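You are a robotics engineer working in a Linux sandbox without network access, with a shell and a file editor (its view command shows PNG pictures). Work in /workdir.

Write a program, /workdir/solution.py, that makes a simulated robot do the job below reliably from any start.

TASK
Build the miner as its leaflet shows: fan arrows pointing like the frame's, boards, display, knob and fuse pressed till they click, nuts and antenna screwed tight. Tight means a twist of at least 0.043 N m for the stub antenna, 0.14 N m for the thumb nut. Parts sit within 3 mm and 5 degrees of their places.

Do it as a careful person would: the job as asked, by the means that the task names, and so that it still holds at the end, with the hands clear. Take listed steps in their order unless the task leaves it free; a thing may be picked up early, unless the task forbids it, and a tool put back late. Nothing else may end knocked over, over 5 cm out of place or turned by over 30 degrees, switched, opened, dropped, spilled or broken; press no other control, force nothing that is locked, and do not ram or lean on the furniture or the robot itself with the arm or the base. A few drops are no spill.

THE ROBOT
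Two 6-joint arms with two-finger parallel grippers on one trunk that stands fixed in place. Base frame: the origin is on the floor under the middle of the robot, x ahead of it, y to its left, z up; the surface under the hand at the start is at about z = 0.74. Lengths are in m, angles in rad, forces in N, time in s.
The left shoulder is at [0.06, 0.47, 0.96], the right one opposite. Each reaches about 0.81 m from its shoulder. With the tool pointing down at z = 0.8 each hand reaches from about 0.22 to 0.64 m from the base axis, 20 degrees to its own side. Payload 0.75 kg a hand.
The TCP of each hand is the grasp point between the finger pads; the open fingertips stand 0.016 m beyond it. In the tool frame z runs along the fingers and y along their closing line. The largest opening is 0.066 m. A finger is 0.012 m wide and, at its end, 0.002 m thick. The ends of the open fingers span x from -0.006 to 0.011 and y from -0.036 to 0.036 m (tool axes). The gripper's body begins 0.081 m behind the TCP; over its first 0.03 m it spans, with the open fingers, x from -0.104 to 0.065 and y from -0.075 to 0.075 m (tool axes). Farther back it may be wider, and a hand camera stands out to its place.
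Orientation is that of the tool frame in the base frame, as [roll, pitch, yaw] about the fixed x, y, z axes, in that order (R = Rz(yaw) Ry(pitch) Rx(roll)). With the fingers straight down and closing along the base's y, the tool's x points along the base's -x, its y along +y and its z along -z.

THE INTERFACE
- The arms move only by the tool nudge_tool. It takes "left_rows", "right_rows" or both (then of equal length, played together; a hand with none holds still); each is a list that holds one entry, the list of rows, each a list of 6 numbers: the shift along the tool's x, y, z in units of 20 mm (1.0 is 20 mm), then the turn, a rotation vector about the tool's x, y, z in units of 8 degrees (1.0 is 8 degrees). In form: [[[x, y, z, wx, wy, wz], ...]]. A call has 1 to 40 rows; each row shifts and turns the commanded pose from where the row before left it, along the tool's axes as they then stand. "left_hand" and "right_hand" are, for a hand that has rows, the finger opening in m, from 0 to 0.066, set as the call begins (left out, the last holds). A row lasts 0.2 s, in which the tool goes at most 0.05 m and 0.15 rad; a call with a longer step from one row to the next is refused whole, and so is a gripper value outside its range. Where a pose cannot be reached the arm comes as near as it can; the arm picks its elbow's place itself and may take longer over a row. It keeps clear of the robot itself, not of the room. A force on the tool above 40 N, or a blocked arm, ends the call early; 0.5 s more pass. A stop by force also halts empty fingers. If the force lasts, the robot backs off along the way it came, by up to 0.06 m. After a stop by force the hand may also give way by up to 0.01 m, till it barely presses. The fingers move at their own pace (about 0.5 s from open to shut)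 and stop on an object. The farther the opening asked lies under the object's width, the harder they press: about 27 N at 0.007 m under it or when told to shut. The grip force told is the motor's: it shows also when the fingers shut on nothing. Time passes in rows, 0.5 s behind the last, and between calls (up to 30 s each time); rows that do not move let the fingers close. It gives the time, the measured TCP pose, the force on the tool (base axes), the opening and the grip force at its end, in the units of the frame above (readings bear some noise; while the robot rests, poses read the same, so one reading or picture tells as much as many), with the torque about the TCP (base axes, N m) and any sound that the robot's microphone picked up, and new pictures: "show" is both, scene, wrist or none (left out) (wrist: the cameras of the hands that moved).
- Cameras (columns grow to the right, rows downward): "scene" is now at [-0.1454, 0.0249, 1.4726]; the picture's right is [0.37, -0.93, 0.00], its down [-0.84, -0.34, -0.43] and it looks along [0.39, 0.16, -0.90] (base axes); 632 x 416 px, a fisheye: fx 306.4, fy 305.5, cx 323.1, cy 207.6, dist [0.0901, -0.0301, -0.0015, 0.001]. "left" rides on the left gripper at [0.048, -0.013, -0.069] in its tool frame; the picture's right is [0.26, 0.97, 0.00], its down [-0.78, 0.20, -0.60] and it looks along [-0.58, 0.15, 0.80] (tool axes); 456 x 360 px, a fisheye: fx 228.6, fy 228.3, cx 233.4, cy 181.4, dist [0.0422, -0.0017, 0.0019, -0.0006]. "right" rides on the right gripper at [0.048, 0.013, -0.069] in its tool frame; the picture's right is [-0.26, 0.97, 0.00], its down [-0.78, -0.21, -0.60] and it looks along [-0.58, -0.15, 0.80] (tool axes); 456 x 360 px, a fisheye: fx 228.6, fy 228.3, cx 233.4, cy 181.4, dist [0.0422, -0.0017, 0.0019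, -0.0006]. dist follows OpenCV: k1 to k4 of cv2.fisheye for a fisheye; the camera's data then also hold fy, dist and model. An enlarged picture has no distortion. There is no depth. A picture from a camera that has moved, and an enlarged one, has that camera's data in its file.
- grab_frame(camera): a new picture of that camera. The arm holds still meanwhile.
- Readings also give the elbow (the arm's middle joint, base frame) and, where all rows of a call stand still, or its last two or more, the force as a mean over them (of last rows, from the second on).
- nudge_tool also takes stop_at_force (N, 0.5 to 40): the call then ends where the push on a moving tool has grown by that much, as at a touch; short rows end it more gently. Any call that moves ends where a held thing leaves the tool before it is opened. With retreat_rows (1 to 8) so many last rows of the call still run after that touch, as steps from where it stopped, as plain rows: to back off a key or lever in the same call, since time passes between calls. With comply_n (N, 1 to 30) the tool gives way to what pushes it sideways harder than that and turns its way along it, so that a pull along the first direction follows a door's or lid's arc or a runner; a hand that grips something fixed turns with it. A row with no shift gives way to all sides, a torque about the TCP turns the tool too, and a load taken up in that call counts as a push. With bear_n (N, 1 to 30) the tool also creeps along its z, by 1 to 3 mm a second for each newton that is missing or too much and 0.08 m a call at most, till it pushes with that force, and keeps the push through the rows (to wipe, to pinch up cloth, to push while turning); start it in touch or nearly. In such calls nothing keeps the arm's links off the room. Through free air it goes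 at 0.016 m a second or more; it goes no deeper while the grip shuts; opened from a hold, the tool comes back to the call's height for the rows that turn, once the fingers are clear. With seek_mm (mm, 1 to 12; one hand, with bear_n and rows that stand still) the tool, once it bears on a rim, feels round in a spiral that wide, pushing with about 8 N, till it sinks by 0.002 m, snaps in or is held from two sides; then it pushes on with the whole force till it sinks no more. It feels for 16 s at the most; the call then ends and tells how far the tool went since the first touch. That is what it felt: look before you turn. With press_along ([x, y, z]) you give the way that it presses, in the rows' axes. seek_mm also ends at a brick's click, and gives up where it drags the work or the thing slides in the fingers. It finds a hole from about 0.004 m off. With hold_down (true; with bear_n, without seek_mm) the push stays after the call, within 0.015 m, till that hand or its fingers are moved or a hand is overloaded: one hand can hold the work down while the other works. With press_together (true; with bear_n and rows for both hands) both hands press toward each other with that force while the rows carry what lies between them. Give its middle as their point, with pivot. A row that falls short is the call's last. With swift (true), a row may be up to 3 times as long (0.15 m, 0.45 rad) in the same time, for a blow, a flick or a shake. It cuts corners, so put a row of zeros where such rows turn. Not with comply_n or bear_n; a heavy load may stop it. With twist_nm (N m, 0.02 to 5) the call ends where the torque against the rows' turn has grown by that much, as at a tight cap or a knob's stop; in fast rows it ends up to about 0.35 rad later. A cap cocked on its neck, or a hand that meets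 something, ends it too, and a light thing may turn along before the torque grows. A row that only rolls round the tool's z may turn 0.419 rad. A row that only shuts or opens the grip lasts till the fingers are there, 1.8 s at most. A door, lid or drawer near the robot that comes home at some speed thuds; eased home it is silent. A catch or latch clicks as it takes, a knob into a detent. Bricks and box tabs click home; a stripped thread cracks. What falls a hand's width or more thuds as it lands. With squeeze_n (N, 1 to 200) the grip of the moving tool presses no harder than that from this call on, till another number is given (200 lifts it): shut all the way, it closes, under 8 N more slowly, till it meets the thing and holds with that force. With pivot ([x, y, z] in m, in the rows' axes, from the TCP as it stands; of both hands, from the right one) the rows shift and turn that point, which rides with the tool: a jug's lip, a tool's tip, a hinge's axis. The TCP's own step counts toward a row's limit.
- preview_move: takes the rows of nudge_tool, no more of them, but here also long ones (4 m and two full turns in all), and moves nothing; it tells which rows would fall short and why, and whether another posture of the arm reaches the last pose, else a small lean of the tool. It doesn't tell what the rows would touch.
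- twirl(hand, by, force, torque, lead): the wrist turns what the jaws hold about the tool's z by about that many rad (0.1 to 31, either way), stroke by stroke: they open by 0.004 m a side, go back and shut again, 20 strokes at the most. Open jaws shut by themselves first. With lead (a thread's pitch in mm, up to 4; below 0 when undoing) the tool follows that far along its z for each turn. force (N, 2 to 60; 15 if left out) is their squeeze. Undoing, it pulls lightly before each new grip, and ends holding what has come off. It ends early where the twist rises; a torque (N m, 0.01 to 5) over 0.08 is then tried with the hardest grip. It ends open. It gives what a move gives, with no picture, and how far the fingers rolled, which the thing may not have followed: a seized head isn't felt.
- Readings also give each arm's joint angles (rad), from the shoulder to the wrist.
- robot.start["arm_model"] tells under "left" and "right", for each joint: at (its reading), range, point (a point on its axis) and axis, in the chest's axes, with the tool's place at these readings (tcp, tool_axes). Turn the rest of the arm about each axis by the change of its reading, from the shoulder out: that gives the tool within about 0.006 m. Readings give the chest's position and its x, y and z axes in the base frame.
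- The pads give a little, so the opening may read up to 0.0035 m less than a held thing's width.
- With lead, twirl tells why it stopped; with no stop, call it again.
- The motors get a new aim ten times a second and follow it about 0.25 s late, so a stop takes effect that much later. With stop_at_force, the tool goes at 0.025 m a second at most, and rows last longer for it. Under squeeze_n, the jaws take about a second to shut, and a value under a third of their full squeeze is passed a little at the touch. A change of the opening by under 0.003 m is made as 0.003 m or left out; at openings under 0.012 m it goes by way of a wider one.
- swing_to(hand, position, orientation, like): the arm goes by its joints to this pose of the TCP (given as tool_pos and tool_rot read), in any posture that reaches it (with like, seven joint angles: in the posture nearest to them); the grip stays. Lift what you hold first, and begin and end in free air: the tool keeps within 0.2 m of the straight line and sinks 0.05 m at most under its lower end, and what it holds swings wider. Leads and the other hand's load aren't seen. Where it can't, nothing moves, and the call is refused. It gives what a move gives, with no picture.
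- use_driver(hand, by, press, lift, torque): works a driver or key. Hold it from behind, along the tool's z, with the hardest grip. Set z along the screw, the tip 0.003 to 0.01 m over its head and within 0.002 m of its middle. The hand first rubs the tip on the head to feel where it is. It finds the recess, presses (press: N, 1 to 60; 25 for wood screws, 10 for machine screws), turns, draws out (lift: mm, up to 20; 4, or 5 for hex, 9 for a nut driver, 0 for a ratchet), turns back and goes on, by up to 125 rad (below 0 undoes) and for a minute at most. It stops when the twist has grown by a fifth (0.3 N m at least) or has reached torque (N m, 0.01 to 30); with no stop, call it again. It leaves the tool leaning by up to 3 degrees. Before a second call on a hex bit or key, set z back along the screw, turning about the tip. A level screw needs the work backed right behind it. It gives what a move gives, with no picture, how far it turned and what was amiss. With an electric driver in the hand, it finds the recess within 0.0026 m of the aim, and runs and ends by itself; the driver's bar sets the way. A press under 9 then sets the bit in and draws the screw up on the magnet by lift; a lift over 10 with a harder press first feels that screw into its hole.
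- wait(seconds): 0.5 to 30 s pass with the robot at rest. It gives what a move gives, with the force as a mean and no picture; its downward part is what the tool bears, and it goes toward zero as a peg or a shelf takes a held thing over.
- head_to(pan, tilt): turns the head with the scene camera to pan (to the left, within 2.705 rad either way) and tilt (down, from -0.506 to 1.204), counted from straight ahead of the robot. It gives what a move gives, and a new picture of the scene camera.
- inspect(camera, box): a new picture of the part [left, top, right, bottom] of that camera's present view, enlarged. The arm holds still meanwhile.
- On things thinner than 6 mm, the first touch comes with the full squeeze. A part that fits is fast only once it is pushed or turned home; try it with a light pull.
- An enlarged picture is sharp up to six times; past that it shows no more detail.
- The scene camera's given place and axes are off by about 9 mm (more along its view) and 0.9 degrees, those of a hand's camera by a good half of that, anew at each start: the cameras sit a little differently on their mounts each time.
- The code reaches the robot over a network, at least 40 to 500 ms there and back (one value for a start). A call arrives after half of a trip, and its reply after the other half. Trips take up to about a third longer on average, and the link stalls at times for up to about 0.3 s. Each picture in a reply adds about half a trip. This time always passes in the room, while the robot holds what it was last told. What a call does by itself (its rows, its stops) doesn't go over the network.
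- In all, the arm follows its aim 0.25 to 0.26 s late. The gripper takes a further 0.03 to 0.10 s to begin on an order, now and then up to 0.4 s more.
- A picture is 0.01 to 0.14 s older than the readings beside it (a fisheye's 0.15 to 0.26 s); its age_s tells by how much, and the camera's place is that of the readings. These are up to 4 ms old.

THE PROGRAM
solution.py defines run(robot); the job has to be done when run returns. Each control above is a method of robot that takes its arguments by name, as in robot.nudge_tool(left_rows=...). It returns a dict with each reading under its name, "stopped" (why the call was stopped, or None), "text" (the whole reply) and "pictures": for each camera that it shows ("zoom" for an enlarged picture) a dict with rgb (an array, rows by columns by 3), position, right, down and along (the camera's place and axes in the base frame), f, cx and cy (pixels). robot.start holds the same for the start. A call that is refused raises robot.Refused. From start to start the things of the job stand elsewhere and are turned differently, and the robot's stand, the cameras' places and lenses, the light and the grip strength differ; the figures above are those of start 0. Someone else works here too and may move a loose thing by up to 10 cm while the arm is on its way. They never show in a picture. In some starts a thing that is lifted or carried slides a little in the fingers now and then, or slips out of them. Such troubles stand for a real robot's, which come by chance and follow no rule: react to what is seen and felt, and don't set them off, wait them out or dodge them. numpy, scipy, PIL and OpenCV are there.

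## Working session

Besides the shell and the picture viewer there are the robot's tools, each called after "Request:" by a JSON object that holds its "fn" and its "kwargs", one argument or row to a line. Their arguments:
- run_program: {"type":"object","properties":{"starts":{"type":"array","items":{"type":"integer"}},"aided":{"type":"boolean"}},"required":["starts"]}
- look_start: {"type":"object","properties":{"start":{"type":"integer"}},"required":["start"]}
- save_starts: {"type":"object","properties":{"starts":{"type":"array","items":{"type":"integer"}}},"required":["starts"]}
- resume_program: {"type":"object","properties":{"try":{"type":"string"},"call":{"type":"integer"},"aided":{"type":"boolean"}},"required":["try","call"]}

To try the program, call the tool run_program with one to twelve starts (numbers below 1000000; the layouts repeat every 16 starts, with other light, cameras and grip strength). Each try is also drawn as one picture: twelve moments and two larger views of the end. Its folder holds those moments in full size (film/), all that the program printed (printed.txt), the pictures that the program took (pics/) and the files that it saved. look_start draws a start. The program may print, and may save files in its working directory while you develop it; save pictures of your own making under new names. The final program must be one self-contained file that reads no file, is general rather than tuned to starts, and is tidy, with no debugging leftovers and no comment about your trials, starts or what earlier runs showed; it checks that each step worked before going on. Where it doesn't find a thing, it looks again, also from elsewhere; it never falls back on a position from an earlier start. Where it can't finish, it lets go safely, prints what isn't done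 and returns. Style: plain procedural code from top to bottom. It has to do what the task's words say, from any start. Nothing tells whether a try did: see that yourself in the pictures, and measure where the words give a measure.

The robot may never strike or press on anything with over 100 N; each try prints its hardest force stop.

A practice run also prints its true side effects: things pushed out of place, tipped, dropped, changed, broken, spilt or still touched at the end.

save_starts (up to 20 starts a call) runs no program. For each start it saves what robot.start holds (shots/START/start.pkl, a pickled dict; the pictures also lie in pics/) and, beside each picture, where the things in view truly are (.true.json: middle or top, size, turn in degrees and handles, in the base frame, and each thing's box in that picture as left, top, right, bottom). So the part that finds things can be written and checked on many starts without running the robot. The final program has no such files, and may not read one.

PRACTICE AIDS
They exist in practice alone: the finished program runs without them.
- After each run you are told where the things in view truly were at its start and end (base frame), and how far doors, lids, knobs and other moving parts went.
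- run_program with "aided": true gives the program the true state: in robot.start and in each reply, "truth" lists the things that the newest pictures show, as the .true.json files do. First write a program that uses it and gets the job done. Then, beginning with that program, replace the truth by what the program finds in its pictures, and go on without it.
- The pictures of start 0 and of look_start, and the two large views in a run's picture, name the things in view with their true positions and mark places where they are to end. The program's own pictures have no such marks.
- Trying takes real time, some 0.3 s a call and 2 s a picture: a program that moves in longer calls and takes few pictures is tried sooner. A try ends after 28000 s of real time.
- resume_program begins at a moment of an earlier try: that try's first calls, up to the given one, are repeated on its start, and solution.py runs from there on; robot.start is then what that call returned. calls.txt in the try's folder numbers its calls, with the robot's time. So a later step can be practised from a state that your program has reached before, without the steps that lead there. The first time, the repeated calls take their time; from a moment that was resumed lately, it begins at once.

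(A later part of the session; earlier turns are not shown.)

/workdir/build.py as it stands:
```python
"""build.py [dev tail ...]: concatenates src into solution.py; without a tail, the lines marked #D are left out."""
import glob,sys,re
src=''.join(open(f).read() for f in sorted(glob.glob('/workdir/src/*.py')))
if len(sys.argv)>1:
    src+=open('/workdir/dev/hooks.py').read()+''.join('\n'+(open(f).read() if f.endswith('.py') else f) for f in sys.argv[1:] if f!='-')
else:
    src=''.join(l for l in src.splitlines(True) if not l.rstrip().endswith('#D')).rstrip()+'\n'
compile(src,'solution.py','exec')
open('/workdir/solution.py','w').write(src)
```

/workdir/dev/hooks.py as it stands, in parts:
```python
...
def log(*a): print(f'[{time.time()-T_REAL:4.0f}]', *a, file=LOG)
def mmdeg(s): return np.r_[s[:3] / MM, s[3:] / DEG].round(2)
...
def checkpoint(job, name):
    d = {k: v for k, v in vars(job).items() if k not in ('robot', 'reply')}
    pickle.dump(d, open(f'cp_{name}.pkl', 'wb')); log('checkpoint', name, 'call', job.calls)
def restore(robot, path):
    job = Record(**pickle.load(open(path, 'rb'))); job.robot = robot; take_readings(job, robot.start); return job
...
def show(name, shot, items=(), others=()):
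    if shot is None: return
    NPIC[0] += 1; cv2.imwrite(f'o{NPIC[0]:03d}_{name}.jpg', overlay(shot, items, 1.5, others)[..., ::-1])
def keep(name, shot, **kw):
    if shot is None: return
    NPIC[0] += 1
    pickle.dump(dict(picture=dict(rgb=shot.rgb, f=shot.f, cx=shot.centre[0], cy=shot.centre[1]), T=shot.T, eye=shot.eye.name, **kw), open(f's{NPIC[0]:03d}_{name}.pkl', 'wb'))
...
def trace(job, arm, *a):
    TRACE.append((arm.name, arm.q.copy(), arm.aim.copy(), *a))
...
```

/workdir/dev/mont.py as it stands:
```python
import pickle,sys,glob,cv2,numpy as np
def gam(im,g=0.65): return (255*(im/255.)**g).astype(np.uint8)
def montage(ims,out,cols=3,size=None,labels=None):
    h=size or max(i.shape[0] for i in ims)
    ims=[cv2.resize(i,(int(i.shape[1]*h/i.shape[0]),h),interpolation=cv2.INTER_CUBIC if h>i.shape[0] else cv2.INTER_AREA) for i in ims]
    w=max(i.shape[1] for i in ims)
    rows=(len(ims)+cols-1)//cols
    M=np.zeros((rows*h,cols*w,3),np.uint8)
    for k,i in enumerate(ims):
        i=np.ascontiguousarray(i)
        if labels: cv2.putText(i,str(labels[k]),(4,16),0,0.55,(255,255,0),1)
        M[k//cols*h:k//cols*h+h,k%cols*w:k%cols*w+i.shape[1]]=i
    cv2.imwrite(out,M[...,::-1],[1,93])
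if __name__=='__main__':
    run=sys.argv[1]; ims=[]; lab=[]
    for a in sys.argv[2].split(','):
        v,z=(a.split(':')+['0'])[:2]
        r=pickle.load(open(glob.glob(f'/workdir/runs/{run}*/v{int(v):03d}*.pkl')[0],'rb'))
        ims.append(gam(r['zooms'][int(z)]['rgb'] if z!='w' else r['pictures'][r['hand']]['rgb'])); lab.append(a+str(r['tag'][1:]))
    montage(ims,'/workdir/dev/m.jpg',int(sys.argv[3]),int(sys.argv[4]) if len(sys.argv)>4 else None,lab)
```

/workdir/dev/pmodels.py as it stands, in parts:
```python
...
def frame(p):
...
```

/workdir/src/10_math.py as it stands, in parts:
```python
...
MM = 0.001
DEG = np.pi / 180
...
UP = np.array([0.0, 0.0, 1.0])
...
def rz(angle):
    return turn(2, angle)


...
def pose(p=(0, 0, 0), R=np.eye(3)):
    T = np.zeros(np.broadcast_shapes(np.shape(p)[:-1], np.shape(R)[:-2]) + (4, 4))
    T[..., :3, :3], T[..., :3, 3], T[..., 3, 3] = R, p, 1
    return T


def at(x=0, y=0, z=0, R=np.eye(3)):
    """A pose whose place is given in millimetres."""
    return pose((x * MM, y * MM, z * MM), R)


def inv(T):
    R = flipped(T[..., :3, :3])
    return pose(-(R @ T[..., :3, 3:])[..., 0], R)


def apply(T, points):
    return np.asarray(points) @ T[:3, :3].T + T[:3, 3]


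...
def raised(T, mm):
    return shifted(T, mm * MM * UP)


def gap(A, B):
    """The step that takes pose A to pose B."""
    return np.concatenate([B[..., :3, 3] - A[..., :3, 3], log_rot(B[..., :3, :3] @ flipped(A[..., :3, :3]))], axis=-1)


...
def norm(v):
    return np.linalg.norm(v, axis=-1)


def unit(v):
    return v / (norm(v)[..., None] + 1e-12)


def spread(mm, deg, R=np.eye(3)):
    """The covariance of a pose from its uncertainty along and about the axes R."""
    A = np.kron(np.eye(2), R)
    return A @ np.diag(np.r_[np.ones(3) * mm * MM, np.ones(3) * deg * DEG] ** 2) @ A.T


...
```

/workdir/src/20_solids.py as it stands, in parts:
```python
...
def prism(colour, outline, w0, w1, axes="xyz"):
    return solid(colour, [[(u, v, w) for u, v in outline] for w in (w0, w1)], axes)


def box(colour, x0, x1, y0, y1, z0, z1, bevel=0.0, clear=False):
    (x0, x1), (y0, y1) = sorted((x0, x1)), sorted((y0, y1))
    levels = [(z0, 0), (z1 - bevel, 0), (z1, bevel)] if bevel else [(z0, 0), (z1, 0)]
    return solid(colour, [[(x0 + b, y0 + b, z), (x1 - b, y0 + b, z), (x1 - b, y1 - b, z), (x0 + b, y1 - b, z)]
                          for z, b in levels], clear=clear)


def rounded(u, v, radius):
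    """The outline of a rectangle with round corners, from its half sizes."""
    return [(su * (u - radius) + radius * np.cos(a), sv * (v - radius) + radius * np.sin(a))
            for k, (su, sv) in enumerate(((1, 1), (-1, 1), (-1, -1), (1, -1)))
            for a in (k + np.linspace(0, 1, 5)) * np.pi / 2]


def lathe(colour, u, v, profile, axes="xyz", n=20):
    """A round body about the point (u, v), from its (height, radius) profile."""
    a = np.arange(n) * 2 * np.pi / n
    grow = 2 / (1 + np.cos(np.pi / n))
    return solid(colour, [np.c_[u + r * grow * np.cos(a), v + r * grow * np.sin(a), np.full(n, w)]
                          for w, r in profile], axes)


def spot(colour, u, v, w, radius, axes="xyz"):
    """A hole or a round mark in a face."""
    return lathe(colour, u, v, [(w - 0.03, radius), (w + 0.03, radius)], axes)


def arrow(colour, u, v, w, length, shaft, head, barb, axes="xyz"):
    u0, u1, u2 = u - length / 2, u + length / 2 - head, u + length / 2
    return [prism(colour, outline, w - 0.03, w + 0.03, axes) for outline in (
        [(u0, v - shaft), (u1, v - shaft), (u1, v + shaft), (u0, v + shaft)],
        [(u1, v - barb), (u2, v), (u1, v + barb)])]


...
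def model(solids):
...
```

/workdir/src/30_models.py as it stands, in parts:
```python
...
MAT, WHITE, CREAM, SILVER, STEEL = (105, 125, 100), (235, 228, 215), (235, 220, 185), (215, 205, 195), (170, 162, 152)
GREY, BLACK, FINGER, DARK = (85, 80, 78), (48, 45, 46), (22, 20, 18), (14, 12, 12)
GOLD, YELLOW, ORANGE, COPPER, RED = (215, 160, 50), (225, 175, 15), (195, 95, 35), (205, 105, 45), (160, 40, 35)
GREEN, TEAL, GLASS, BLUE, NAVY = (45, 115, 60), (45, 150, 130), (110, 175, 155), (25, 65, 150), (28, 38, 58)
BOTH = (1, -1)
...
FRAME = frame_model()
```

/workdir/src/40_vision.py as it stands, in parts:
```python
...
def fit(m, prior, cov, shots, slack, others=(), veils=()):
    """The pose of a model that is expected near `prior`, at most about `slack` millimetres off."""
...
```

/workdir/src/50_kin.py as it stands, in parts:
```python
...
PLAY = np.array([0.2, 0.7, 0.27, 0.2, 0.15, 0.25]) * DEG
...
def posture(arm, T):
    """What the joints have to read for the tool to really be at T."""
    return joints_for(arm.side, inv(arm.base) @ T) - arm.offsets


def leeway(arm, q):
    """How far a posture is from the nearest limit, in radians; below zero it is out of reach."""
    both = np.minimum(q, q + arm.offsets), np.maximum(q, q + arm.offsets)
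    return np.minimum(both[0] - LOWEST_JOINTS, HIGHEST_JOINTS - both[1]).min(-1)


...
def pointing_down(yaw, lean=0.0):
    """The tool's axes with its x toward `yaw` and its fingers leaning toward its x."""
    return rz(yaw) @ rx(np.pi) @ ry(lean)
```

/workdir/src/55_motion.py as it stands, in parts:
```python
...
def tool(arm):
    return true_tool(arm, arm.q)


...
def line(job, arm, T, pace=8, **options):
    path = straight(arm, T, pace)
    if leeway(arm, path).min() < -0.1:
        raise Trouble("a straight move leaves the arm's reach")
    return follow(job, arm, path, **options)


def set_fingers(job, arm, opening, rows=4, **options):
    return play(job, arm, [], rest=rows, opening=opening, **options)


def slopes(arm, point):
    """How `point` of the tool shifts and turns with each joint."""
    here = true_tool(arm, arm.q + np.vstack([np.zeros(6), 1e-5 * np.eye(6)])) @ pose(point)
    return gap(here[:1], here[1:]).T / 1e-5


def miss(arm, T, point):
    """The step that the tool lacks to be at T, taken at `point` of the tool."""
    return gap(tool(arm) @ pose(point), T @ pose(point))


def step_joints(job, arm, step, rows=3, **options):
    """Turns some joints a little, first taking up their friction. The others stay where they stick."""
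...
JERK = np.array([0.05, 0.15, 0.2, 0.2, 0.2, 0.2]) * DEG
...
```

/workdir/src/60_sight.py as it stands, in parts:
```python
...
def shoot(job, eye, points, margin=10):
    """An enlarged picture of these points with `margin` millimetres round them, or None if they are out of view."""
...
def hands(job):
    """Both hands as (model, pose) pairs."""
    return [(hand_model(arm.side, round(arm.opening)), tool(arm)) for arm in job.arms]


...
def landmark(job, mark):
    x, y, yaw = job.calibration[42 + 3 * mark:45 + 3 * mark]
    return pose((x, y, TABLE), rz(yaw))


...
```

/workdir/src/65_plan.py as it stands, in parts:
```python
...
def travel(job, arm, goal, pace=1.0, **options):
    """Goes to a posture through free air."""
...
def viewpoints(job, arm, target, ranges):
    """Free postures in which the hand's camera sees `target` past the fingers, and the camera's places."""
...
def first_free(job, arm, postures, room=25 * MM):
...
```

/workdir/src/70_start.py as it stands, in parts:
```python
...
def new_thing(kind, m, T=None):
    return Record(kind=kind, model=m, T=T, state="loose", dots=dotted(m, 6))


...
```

```bash
cd /workdir
python3 - <<'E'
s=open('src/55_motion.py').read()
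a=s.index('JERK = ')
s=s[:a]+'''JERK = np.array([0.05, 0.12, 0.2, 0.2, 0.25, 0.2]) * DEG
JOINT_SETS = [[j for j in range(6) if k >> j & 1] for k in range(1, 64)]


def steer(job, arm, T, point=(0, 0, 0), across=0.7, height=2.0, turned=0.9, tries=4):
    """Corrects the tool by its readings, with as few joints as will do, till `point` is where it would be at T."""
    allowed = np.r_[across * MM, across * MM, height * MM, np.full(3, turned * DEG)]
    for k in range(tries + 1):
        J, error = slopes(arm, point) / allowed[:, None], miss(arm, T, point) / allowed
        trace(job, arm, 'steer', k, error)  #D
        if max(norm(error[:2]), abs(error[2]), norm(error[3:])) < 1:
            return True
        options = []
        for joints in JOINT_SETS:
            step, A = np.zeros(6), J[:, joints]
            step[joints] = np.linalg.solve(A.T @ A + np.eye(len(joints)) / (3 * DEG) ** 2, A.T @ error)
            options.append((norm(J @ step - error) ** 2 + 0.4 * ((A * JERK[joints]) ** 2).sum(), step))
        if k < tries:
            step_joints(job, arm, min(options, key=lambda o: o[0])[1], rows=2, rest=0)
    return False


'''
open('src/55_motion.py','w').write(s)
E
cat >> src/30_models.py <<'E'
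def fan_model():
    solids = [prism(WHITE, [(u, v + 30) for u, v in rounded(30, 30, 3)], -10, 10, "yzx")] + arrow(GREY, 0, 0, 60, 16, 1.6, 8, 4)
    for s in BOTH:
        solids.append(lathe(GREY, 0, 30, [(s * 10 - 0.03, 28), (s * 10 + 0.03, 28)], "yzx", 36))
        solids += [spot(GREY, a * 25, 30 + b * 25, s * 10, 1.8, "yzx") for a in BOTH for b in BOTH]
    return model(solids)


FAN = fan_model()
GUARD = model([box(STEEL, -32.5, 32.5, -1, 1, 0, 69)])
PANEL = model([box(GLASS, -60, 60, -1.4, 1.4, 0, 76.9, clear=True), box(TEAL, -50, 50, -1.6, 1.6, 72, 77)])


def board_model():
    solids = [box(NAVY, -51.5, 51.5, -0.85, 0.85, 7, 63.4), box(NAVY, -33, 5, -0.85, 0.85, 0, 7),
              box(SILVER, -44.25, 44.25, -10.9, -0.85, 10, 47.6)]
    for a in BOTH:
        solids += [box(GOLD, a * 25, a * 35, -3.5, 3.5, 56.6, 64.3), lathe(GOLD, a * 30, 0, [(64.3, 1.9), (70.1, 1.9), (72, 0.75)])]
        solids += [box(DARK, a * x - 4, a * x + 4, 0.85, 1.8, z - 4, z + 4) for x in (11, 33) for z in (17.1, 37.4)]
    return model(solids)


BOARD = board_model()


E
cat >> dev/hooks.py <<'E'
def true_things(job, layout=0):
    tr=pickle.load(open('/workdir/dev/truth.pkl','rb'))[layout]
    out=[(t['name'],pose((*t['centre'][:2],t['foot_top_z'][0]),rz(t['yaw']*DEG))) for t in tr]
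    A=landmark(job,0)@inv(out[0][1])
    return [(n,A@T) for n,T in out]
def watch(job,arm,target,azim,elev=35,rng=(0.2,0.26,0.32)):
    q,p=viewpoints(job,arm,target,rng); d=unit(p-target); want=np.array([np.cos(azim*DEG)*np.cos(elev*DEG),np.sin(azim*DEG)*np.cos(elev*DEG),np.sin(elev*DEG)])
    q=q[np.argsort(-d@want+norm(p-target)*0.5)]; travel(job,arm,q[first_free(job,arm,q)],pace=1.5,rest=2)
E
cat > dev/t_fan.py <<'E'
def run(robot):
    job=restore(robot,'/workdir/runs/020_start0/cp_cal.pkl'); L,R=job.arms
    for a in job.arms: a.play=np.array([-PLAY,PLAY])
    tt=true_things(job); fan=new_thing('fan',FAN,tt[2][1]); job.things.append(fan)
    watch(job,L,fan.T[:3,3]+.03*UP,180,60,(0.16,0.2))
    s=shoot(job,L.eye,apply(fan.T,FAN.outline)); f=fit(FAN,fan.T,spread((5,5,.2),(.1,.1,4)),[s],8,veils=hands(job)); log('fan',mmdeg(gap(fan.T,f.T)),f.score); show('fan',s,[(FAN,f.T)]); fan.T=f.T
    G=at(0,0,60,pointing_down(np.pi/2))@at(-4,0,0)   # tool in fan frame
    T=fan.T@G; log(posture(L,T))
    set_fingers(job,L,40,1); travel(job,L,posture(L,raised(T,35)),pace=1.5); line(job,L,T); steer(job,L,T,across=1); log('at',mmdeg(miss(L,T,(0,0,0))))
    set_fingers(job,L,0,5); log('opening',L.opening,L.squeeze)
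    L.held=fan; fan.state='held'; L.grip=inv(tool(L))@fan.T
    line(job,L,raised(T,40))
    F=job.frame.T; place=F@at(-66.55,0,14); H=raised(place,70+12)@inv(L.grip); log(posture(L,H),leeway(L,posture(L,H)))
    travel(job,L,posture(L,raised(H,10)),pace=1.2); line(job,L,H)
    watch(job,R,(F@at(-66,0,90))[:3,3],-90)
    P=tool(L)@L.grip
    S=[shoot(job,e,np.vstack([apply(P,FAN.outline),apply(F@at(-66,0,50),FAN.outline[::2])])) for e in job.eyes]
    for s in S:
        f=fit(FAN,P,spread(3,3),[s],5,others=[(FRAME,F)],veils=hands(job)); g=fit(FRAME,F,spread(1,.3),[s],2,veils=hands(job)+[(FAN,P)])
        log(s.eye.name,'fan',mmdeg(gap(P,f.T)),f.score,f.count,'frame',mmdeg(gap(F,g.T)),g.score,g.count); show('held',s,[(FAN,f.T),(FRAME,g.T)]+hands(job)[:1]); keep('fan',s,P=P)
    checkpoint(job,'hover')
E
python3 build.py dev/t_fan.py
cat > dev/sh.py <<'E'
import sys,glob,cv2
sys.path.insert(0,'/workdir/dev')
from mont import montage
run=sorted(glob.glob(f'/workdir/runs/{sys.argv[1]}*'))[-1] if not sys.argv[1].startswith('/') else sys.argv[1]
fs=[f for p in sys.argv[2].split(',') for f in sorted(glob.glob(f'{run}/{p}*.jpg')+glob.glob(f'{run}/{p}*.png'))]
montage([cv2.imread(f)[...,::-1] for f in fs],'/workdir/dev/m.jpg',int(sys.argv[3]),int(sys.argv[4]),[f.split('/')[-1][:-4] for f in fs])
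E
```

```text
(no output)
```

Request:
{"fn": "resume_program", "kwargs": {
  "try": "020_start0",
  "call": 54
}}

```text
start 0: the program ran to its end; ended at 194 s after 15 calls; force stops 0; side effects: mn fan1 is still touched; picture: runs/026_start0/film.png
truly, at the start (base frame, m): miner frame middle [0.415, 0.1, 0.786], turned -90.0 degrees; case fan middle [0.554, 0.406, 0.77], turned -65.0 degrees; case fan middle [0.279, 0.442, 0.77], turned -6.0 degrees; fan guard middle [0.402, 0.287, 0.78], turned -96.0 degrees; fan guard middle [0.43, 0.285, 0.78], turned -96.0 degrees; copper bus bar middle [0.508, -0.003, 0.744], turned 111.0 degrees; copper bus bar middle [0.516, 0.052, 0.744], turned -116.0 degrees; side panel middle [0.457, 0.282, 0.784], turned -96.0 degrees; side panel middle [0.485, 0.279, 0.784], turned -96.0 degrees; top deck middle [0.47, -0.131, 0.766], turned -95.0 degrees; hash board middle [0.213, 0.251, 0.78], turned -103.0 degrees; hash board middle [0.248, 0.243, 0.78], turned -103.0 degrees; hash board middle [0.283, 0.235, 0.78], turned -103.0 degrees; thumb nut middle [0.458, -0.375, 0.746], turned -81.0 degrees; thumb nut middle [0.565, -0.134, 0.746], turned 134.0 degrees; control board middle [0.36, -0.132, 0.748], turned 22.0 degrees
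truly, at the end (base frame, m): miner frame middle [0.415, 0.1, 0.786], turned -90.0 degrees; case fan middle [0.554, 0.406, 0.77], turned -65.0 degrees; case fan middle [0.415, 0.167, 0.865], turned -90.0 degrees; fan guard middle [0.402, 0.287, 0.78], turned -96.0 degrees; fan guard middle [0.43, 0.285, 0.78], turned -96.0 degrees; copper bus bar middle [0.508, -0.003, 0.744], turned 111.0 degrees; copper bus bar middle [0.516, 0.052, 0.744], turned -116.0 degrees; side panel middle [0.457, 0.282, 0.784], turned -96.0 degrees; side panel middle [0.485, 0.279, 0.784], turned -96.0 degrees; top deck middle [0.47, -0.131, 0.766], turned -95.0 degrees; hash board middle [0.213, 0.251, 0.78], turned -103.0 degrees; hash board middle [0.248, 0.243, 0.78], turned -103.0 degrees; hash board middle [0.283, 0.235, 0.78], turned -103.0 degrees; control board middle [0.36, -0.132, 0.748], turned 22.0 degrees; speed knob middle [0.334, 0.067, 0.747], turned 121.0 degrees; panel rack middle [0.444, 0.283, 0.751], turned -96.0 degrees
```

```bash
cd /workdir && cat $(ls -d runs/* | tail -1)/log.txt; python3 dev/sh.py 0 o0 4 480
```

```text
[   3] fan [-0.1   0.83  0.29 -0.01 -0.06  0.29] 0.7189580746753171
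[   3] [ 0.1   0.03  2.57  0.07  0.56 -1.59]
[   4] at [ 0.09 -0.62 -0.38  0.17  0.03 -0.39]
[   5] opening 16.5 27.3
[   6] [ 0.68  0.45  1.49  0.05  1.23 -2.47] 0.5105102327160274
[  12] left fan [-0.24  0.92  1.52 -0.68  0.4   0.31] 0.7482164171029478 600 frame [-0.18  0.27 -0.02 -0.03  0.01  0.02] 0.7304359262912237 493
[  12] right fan [-0.59 -0.55  0.5  -0.27 -0.08  0.45] 0.5777494354381439 600 frame [-0.42  0.02 -0.03 -0.03  0.08  0.04] 0.7020335278047721 327
[  12] scene fan [-0.93  0.67  0.12 -0.57  0.52  0.19] 0.7448719982448578 332 frame [ 0.07  0.14  0.12 -0.05  0.03  0.05] 0.7191484346009792 600
[  12] checkpoint hover call 69
```

```bash
cd /workdir && ls && wc -l src/*.py dev/*.py && cat build.py
```

```text
build.py
dev
pics
runs
shots
solution.py
src
start0
  124 src/10_math.py
   99 src/20_solids.py
   81 src/30_models.py
  206 src/40_vision.py
   74 src/50_kin.py
  172 src/55_motion.py
   99 src/60_sight.py
  127 src/65_plan.py
   73 src/70_start.py
   18 dev/an1.py
    9 dev/an2.py
   95 dev/base0.py
   15 dev/cal1.py
   31 dev/cal2.py
   23 dev/calset.py
   24 dev/errmodel.py
    7 dev/fing1.py
   17 dev/fing2.py
   32 dev/fing3.py
   12 dev/fit_board.py
   12 dev/fit_frame.py
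   42 dev/hooks.py
  104 dev/lib.py
   20 dev/mont.py
   65 dev/pmodels.py
   19 dev/rect.py
   18 dev/sag.py
   86 dev/sfm.py
    6 dev/sh.py
   28 dev/survey.py
   19 dev/t_cal.py
   21 dev/t_fan.py
   21 dev/t_steer.py
 1799 total
"""build.py [dev tail ...]: concatenates src into solution.py; without a tail, the lines marked #D are left out."""
import glob,sys,re
src=''.join(open(f).read() for f in sorted(glob.glob('/workdir/src/*.py')))
if len(sys.argv)>1:
    src+=open('/workdir/dev/hooks.py').read()+''.join('\n'+(open(f).read() if f.endswith('.py') else f) for f in sys.argv[1:] if f!='-')
else:
    src=''.join(l for l in src.splitlines(True) if not l.rstrip().endswith('#D')).rstrip()+'\n'
compile(src,'solution.py','exec')
open('/workdir/solution.py','w').write(src)
```

```bash
cd /workdir && cat src/10_math.py src/20_solids.py src/30_models.py
```

```text
from functools import lru_cache
from types import SimpleNamespace as Record

import cv2
import numpy as np
from scipy.spatial.transform import Rotation

MM = 0.001
DEG = np.pi / 180
TABLE = 0.74
UP = np.array([0.0, 0.0, 1.0])


class Trouble(Exception):
    """A step did not work."""


# ---------------------------------------------------------------- poses

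def turn(axis, angle):
    R = np.zeros(np.shape(angle) + (3, 3))
    i, j = (axis + 1) % 3, (axis + 2) % 3
    R[..., axis, axis] = 1
    R[..., i, i] = R[..., j, j] = np.cos(angle)
    R[..., j, i] = np.sin(angle)
    R[..., i, j] = -R[..., j, i]
    return R


def rx(angle):
    return turn(0, angle)


def ry(angle):
    return turn(1, angle)


def rz(angle):
    return turn(2, angle)


def exp_rot(v):
    return cv2.Rodrigues(np.asarray(v, float))[0]


def log_rot(R):
    return Rotation.from_matrix(R).as_rotvec()


def flipped(R):
    return np.swapaxes(R, -1, -2)


def pose(p=(0, 0, 0), R=np.eye(3)):
    T = np.zeros(np.broadcast_shapes(np.shape(p)[:-1], np.shape(R)[:-2]) + (4, 4))
    T[..., :3, :3], T[..., :3, 3], T[..., 3, 3] = R, p, 1
    return T


def at(x=0, y=0, z=0, R=np.eye(3)):
    """A pose whose place is given in millimetres."""
    return pose((x * MM, y * MM, z * MM), R)


def inv(T):
    R = flipped(T[..., :3, :3])
    return pose(-(R @ T[..., :3, 3:])[..., 0], R)


def apply(T, points):
    return np.asarray(points) @ T[:3, :3].T + T[:3, 3]


def moved(T, step):
    """T shifted by step[:3] and turned about its own origin by step[3:], both in the outer axes."""
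    return pose(T[:3, 3] + step[:3], exp_rot(step[3:]) @ T[:3, :3])


def shifted(T, shift):
    return pose(T[..., :3, 3] + shift, T[..., :3, :3])


def raised(T, mm):
    return shifted(T, mm * MM * UP)


def gap(A, B):
    """The step that takes pose A to pose B."""
    return np.concatenate([B[..., :3, 3] - A[..., :3, 3], log_rot(B[..., :3, :3] @ flipped(A[..., :3, :3]))], axis=-1)


def heading(T):
    return np.arctan2(T[1, 0], T[0, 0])


def tilt(T):
    return np.arccos(np.clip(T[2, 2], -1, 1))


def wrap(a):
    return (a + np.pi) % (2 * np.pi) - np.pi


def norm(v):
    return np.linalg.norm(v, axis=-1)


def unit(v):
    return v / (norm(v)[..., None] + 1e-12)


def spread(mm, deg, R=np.eye(3)):
    """The covariance of a pose from its uncertainty along and about the axes R."""
    A = np.kron(np.eye(2), R)
    return A @ np.diag(np.r_[np.ones(3) * mm * MM, np.ones(3) * deg * DEG] ** 2) @ A.T


def lever(arm):
    """Turns a small step of a body into the step of a point that lies `arm` away on it."""
    A = np.eye(6)
    A[:3, 3:] = np.cross(arm, np.eye(3))
    return A



# ---------------------------------------------------------------- solids (given in millimetres)

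def solid(colour, rings, axes="xyz", clear=False):
    """A convex body through rings of (u, v, w) corners; `axes` names what u, v and w are."""
    rings = np.array(rings, float)[:, :, [axes.index(a) for a in "xyz"]] * MM
    m, n = rings.shape[:2]
    after = np.roll(rings, -1, axis=1)
    sides = np.cross(after[1:] - rings[:-1], rings[1:] - after[:-1]).reshape(-1, 3)
    caps = np.cross(rings[[0, -1]], after[[0, -1]]).sum(1)
    normals = unit(np.vstack([sides, caps]) * 1e9)
    points = np.vstack([rings[:-1].reshape(-1, 3), rings[[0, -1], 0]])
    normals *= np.sign(((points - rings.mean((0, 1))) * normals).sum(1))[:, None]
    face = np.arange((m - 1) * n).reshape(m - 1, n)
    band = np.vstack([np.full(n, face.size), face, np.full(n, face.size + 1)])
    return Record(colour=np.array(colour, float), clear=clear, corners=rings.reshape(-1, 3),
                  normals=normals, offsets=(points * normals).sum(1),
                  starts=np.vstack([rings.reshape(-1, 3), rings[:-1].reshape(-1, 3)]),
                  ends=np.vstack([after.reshape(-1, 3), rings[1:].reshape(-1, 3)]),
                  face_a=normals[np.r_[band[:-1].ravel(), face.ravel()]],
                  face_b=normals[np.r_[band[1:].ravel(), np.roll(face, 1, axis=1).ravel()]])


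def prism(colour, outline, w0, w1, axes="xyz"):
    return solid(colour, [[(u, v, w) for u, v in outline] for w in (w0, w1)], axes)


def box(colour, x0, x1, y0, y1, z0, z1, bevel=0.0, clear=False):
    (x0, x1), (y0, y1) = sorted((x0, x1)), sorted((y0, y1))
    levels = [(z0, 0), (z1 - bevel, 0), (z1, bevel)] if bevel else [(z0, 0), (z1, 0)]
    return solid(colour, [[(x0 + b, y0 + b, z), (x1 - b, y0 + b, z), (x1 - b, y1 - b, z), (x0 + b, y1 - b, z)]
                          for z, b in levels], clear=clear)


def rounded(u, v, radius):
    """The outline of a rectangle with round corners, from its half sizes."""
    return [(su * (u - radius) + radius * np.cos(a), sv * (v - radius) + radius * np.sin(a))
            for k, (su, sv) in enumerate(((1, 1), (-1, 1), (-1, -1), (1, -1)))
            for a in (k + np.linspace(0, 1, 5)) * np.pi / 2]


def lathe(colour, u, v, profile, axes="xyz", n=20):
    """A round body about the point (u, v), from its (height, radius) profile."""
    a = np.arange(n) * 2 * np.pi / n
    grow = 2 / (1 + np.cos(np.pi / n))
    return solid(colour, [np.c_[u + r * grow * np.cos(a), v + r * grow * np.sin(a), np.full(n, w)]
                          for w, r in profile], axes)


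def spot(colour, u, v, w, radius, axes="xyz"):
    """A hole or a round mark in a face."""
    return lathe(colour, u, v, [(w - 0.03, radius), (w + 0.03, radius)], axes)


def arrow(colour, u, v, w, length, shaft, head, barb, axes="xyz"):
    u0, u1, u2 = u - length / 2, u + length / 2 - head, u + length / 2
    return [prism(colour, outline, w - 0.03, w + 0.03, axes) for outline in (
        [(u0, v - shaft), (u1, v - shaft), (u1, v + shaft), (u0, v + shaft)],
        [(u1, v - barb), (u2, v), (u1, v + barb)])]


def socket(colour, x, y, z0, z1, outer, inner, bevel):
    """Four walls about a slot; `outer` and `inner` are half sizes."""
    return ([box(colour, x - outer[0], x + outer[0], y + s * inner[1], y + s * outer[1], z0, z1, bevel) for s in (1, -1)]
            + [box(colour, x + s * inner[0], x + s * outer[0], y - inner[1] - bevel, y + inner[1] + bevel, z0, z1, bevel)
               for s in (1, -1)])


def model(solids):
    m = Record(solids=solids)
    for name in ("starts", "ends", "face_a", "face_b", "corners"):
        setattr(m, name, np.vstack([getattr(s, name) for s in solids]))
    m.sharp = (m.face_a * m.face_b).sum(1) < 0.87
    m.edge_owner = np.repeat(np.arange(len(solids)), [len(s.starts) for s in solids])
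    m.first = np.cumsum([0] + [len(s.corners) for s in solids])[:-1]
    m.low, m.high = m.corners.min(0), m.corners.max(0)
    m.middle = (m.low + m.high) / 2
    m.outline = np.array(np.meshgrid(*zip(m.low, m.high))).reshape(3, -1).T
    low, high = np.minimum.reduceat(m.corners, m.first), np.maximum.reduceat(m.corners, m.first)
    bulky = (high - low).min(1) > 0.1 * MM
    m.centres, m.halves = (low + high)[bulky] / 2, (high - low)[bulky] / 2
    return m


def dotted(m, step):
    """Points along a model's sharp edges, about `step` millimetres apart."""
    points = np.vstack([np.linspace(a, b, int(norm(b - a) / (step * MM)) + 2)
                        for a, b in zip(m.starts[m.sharp], m.ends[m.sharp])])
    return points[np.unique(np.round(points / (0.5 * step * MM)), axis=0, return_index=True)[1]]


def placed(m, T):
    """The solids of a model, carried to the pose T."""
    R = T[:3, :3]
    return [Record(colour=s.colour, clear=s.clear, corners=apply(T, s.corners), starts=apply(T, s.starts),
                   ends=apply(T, s.ends), normals=s.normals @ R.T, offsets=s.offsets + s.normals @ R.T @ T[:3, 3],
                   face_a=s.face_a @ R.T, face_b=s.face_b @ R.T) for s in m.solids]


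# ---------------------------------------------------------------- the things' shapes and colours

MAT, WHITE, CREAM, SILVER, STEEL = (105, 125, 100), (235, 228, 215), (235, 220, 185), (215, 205, 195), (170, 162, 152)
GREY, BLACK, FINGER, DARK = (85, 80, 78), (48, 45, 46), (22, 20, 18), (14, 12, 12)
GOLD, YELLOW, ORANGE, COPPER, RED = (215, 160, 50), (225, 175, 15), (195, 95, 35), (205, 105, 45), (160, 40, 35)
GREEN, TEAL, GLASS, BLUE, NAVY = (45, 115, 60), (45, 150, 130), (110, 175, 155), (25, 65, 150), (28, 38, 58)
BOTH = (1, -1)


def finger_solids(opening):
    solids = []
    for s in BOTH:
        def ring(z, x0, x1, wide=None):
            inner = opening / 2 - 0.16 + (16 - z) * 0.106
            outer = opening / 2 + (wide or 0.94 + (16 - z) * 0.437)
            return [(x0, s * inner, z), (x1, s * inner, z), (x1, s * outer, z), (x0, s * outer, z)]

        solids += [solid(FINGER, [ring(14.8, -1.1, 9.0), ring(-4.15, -8.2, 12.9)]),
                   solid(FINGER, [ring(-4.15, -8.2, 2.6), ring(-36, -20.2, -12.4), ring(-58, -28.4, -20.6, 26.7)]),
                   solid(FINGER, [ring(-4.15, 2.6, 12.9), ring(-37.9, 9.4, 19.9)]),
                   solid(FINGER, [ring(-37.9, 9.4, 19.9), ring(-48.6, 16.2, 28.2, 26.7), ring(-64, 22.2, 28.2, 26.7)]),
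                   box(FINGER, -18.7, 20.4, s * (opening / 2 + 7.9), s * (opening / 2 + 26.7), -79.7, -58.4),
                   box(FINGER, -18.7, 26.2, s * (opening / 2 + 7.9), s * (opening / 2 + 26.7), -65.2, -58.4)]
    return solids


@lru_cache(None)
def hand_model(side, opening):
    return model(finger_solids(opening) + [
        box(FINGER, -22, 22, -75, 75, -112, -81), box(FINGER, -32, 32, -32, 32, -225, -112),
        box(FINGER, -108, -22, -28, 28, -165, -100), box(FINGER, 50, 66, -side * 26, side * 2, -112, -72)])


def frame_model():
    solids = [box(SILVER, -85, 85, -45, 45, 3.2, 6.2), prism(GREEN, rounded(46, 34, 2), 6.2, 7.55)]
    for y in (-22, 0, 22):
        solids += socket(CREAM, -14, y, 7.55, 15, (22.1, 3.8), (19.45, 1.1), 0.75)
        solids.append(box(BLACK, 14, 30, y - 4, y + 4, 7.55, 15))
    for a in BOTH:
        solids.append(box(BLACK, a * 53.1, a * 85, -30.5, 30.5, 6.2, 14))
        solids += arrow(YELLOW, a * 69, 0, 14, 16.3, 1.65, 8.25, 4.2)
        for y in (-22, 0, 22):
            solids.append(box(BLACK, a * 52.1, a * 56, y - 4, y + 4, 6.2, 53.9, 1.1))
            solids += [box(BLACK, a * 47.6, a * 53.1, y + b * 1.15, y + b * 4.35, 6.2, 53.9, 1.1) for b in BOTH]
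        for b in BOTH:
            for x0, x1, y0, y1 in ((82.25, 85, 27.1, 45), (78.1, 83.3, 33, 45), (77, 79.15, 27.1, 45), (60.4, 78.1, 30.5, 45),
                                   (55, 61.5, 30.5, 37.6), (53.1, 56.1, 27.1, 37.6), (53.1, 61.5, 41.4, 45)):
                solids.append(box(BLACK, a * x0, a * x1, b * y0, b * y1, 6.2, 84, 0.85))
            solids += arrow(YELLOW, a * 69, 57.9, b * 45, 22.4, 2.3, 11.3, 5.8, "xzy")
        solids.append(lathe(SILVER, a * 70, a * 38, [(84, 2.5), (90.8, 2.5), (92.45, 1.55)]))
    return model(solids)


FRAME = frame_model()


def fan_model():
    solids = [prism(WHITE, [(u, v + 30) for u, v in rounded(30, 30, 3)], -10, 10, "yzx")] + arrow(GREY, 0, 0, 60, 16, 1.6, 8, 4)
    for s in BOTH:
        solids.append(lathe(GREY, 0, 30, [(s * 10 - 0.03, 28), (s * 10 + 0.03, 28)], "yzx", 36))
        solids += [spot(GREY, a * 25, 30 + b * 25, s * 10, 1.8, "yzx") for a in BOTH for b in BOTH]
    return model(solids)


FAN = fan_model()
GUARD = model([box(STEEL, -32.5, 32.5, -1, 1, 0, 69)])
PANEL = model([box(GLASS, -60, 60, -1.4, 1.4, 0, 76.9, clear=True), box(TEAL, -50, 50, -1.6, 1.6, 72, 77)])


def board_model():
    solids = [box(NAVY, -51.5, 51.5, -0.85, 0.85, 7, 63.4), box(NAVY, -33, 5, -0.85, 0.85, 0, 7),
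              box(SILVER, -44.25, 44.25, -10.9, -0.85, 10, 47.6)]
    for a in BOTH:
        solids += [box(GOLD, a * 25, a * 35, -3.5, 3.5, 56.6, 64.3), lathe(GOLD, a * 30, 0, [(64.3, 1.9), (70.1, 1.9), (72, 0.75)])]
        solids += [box(DARK, a * x - 4, a * x + 4, 0.85, 1.8, z - 4, z + 4) for x in (11, 33) for z in (17.1, 37.4)]
    return model(solids)


BOARD = board_model()
```

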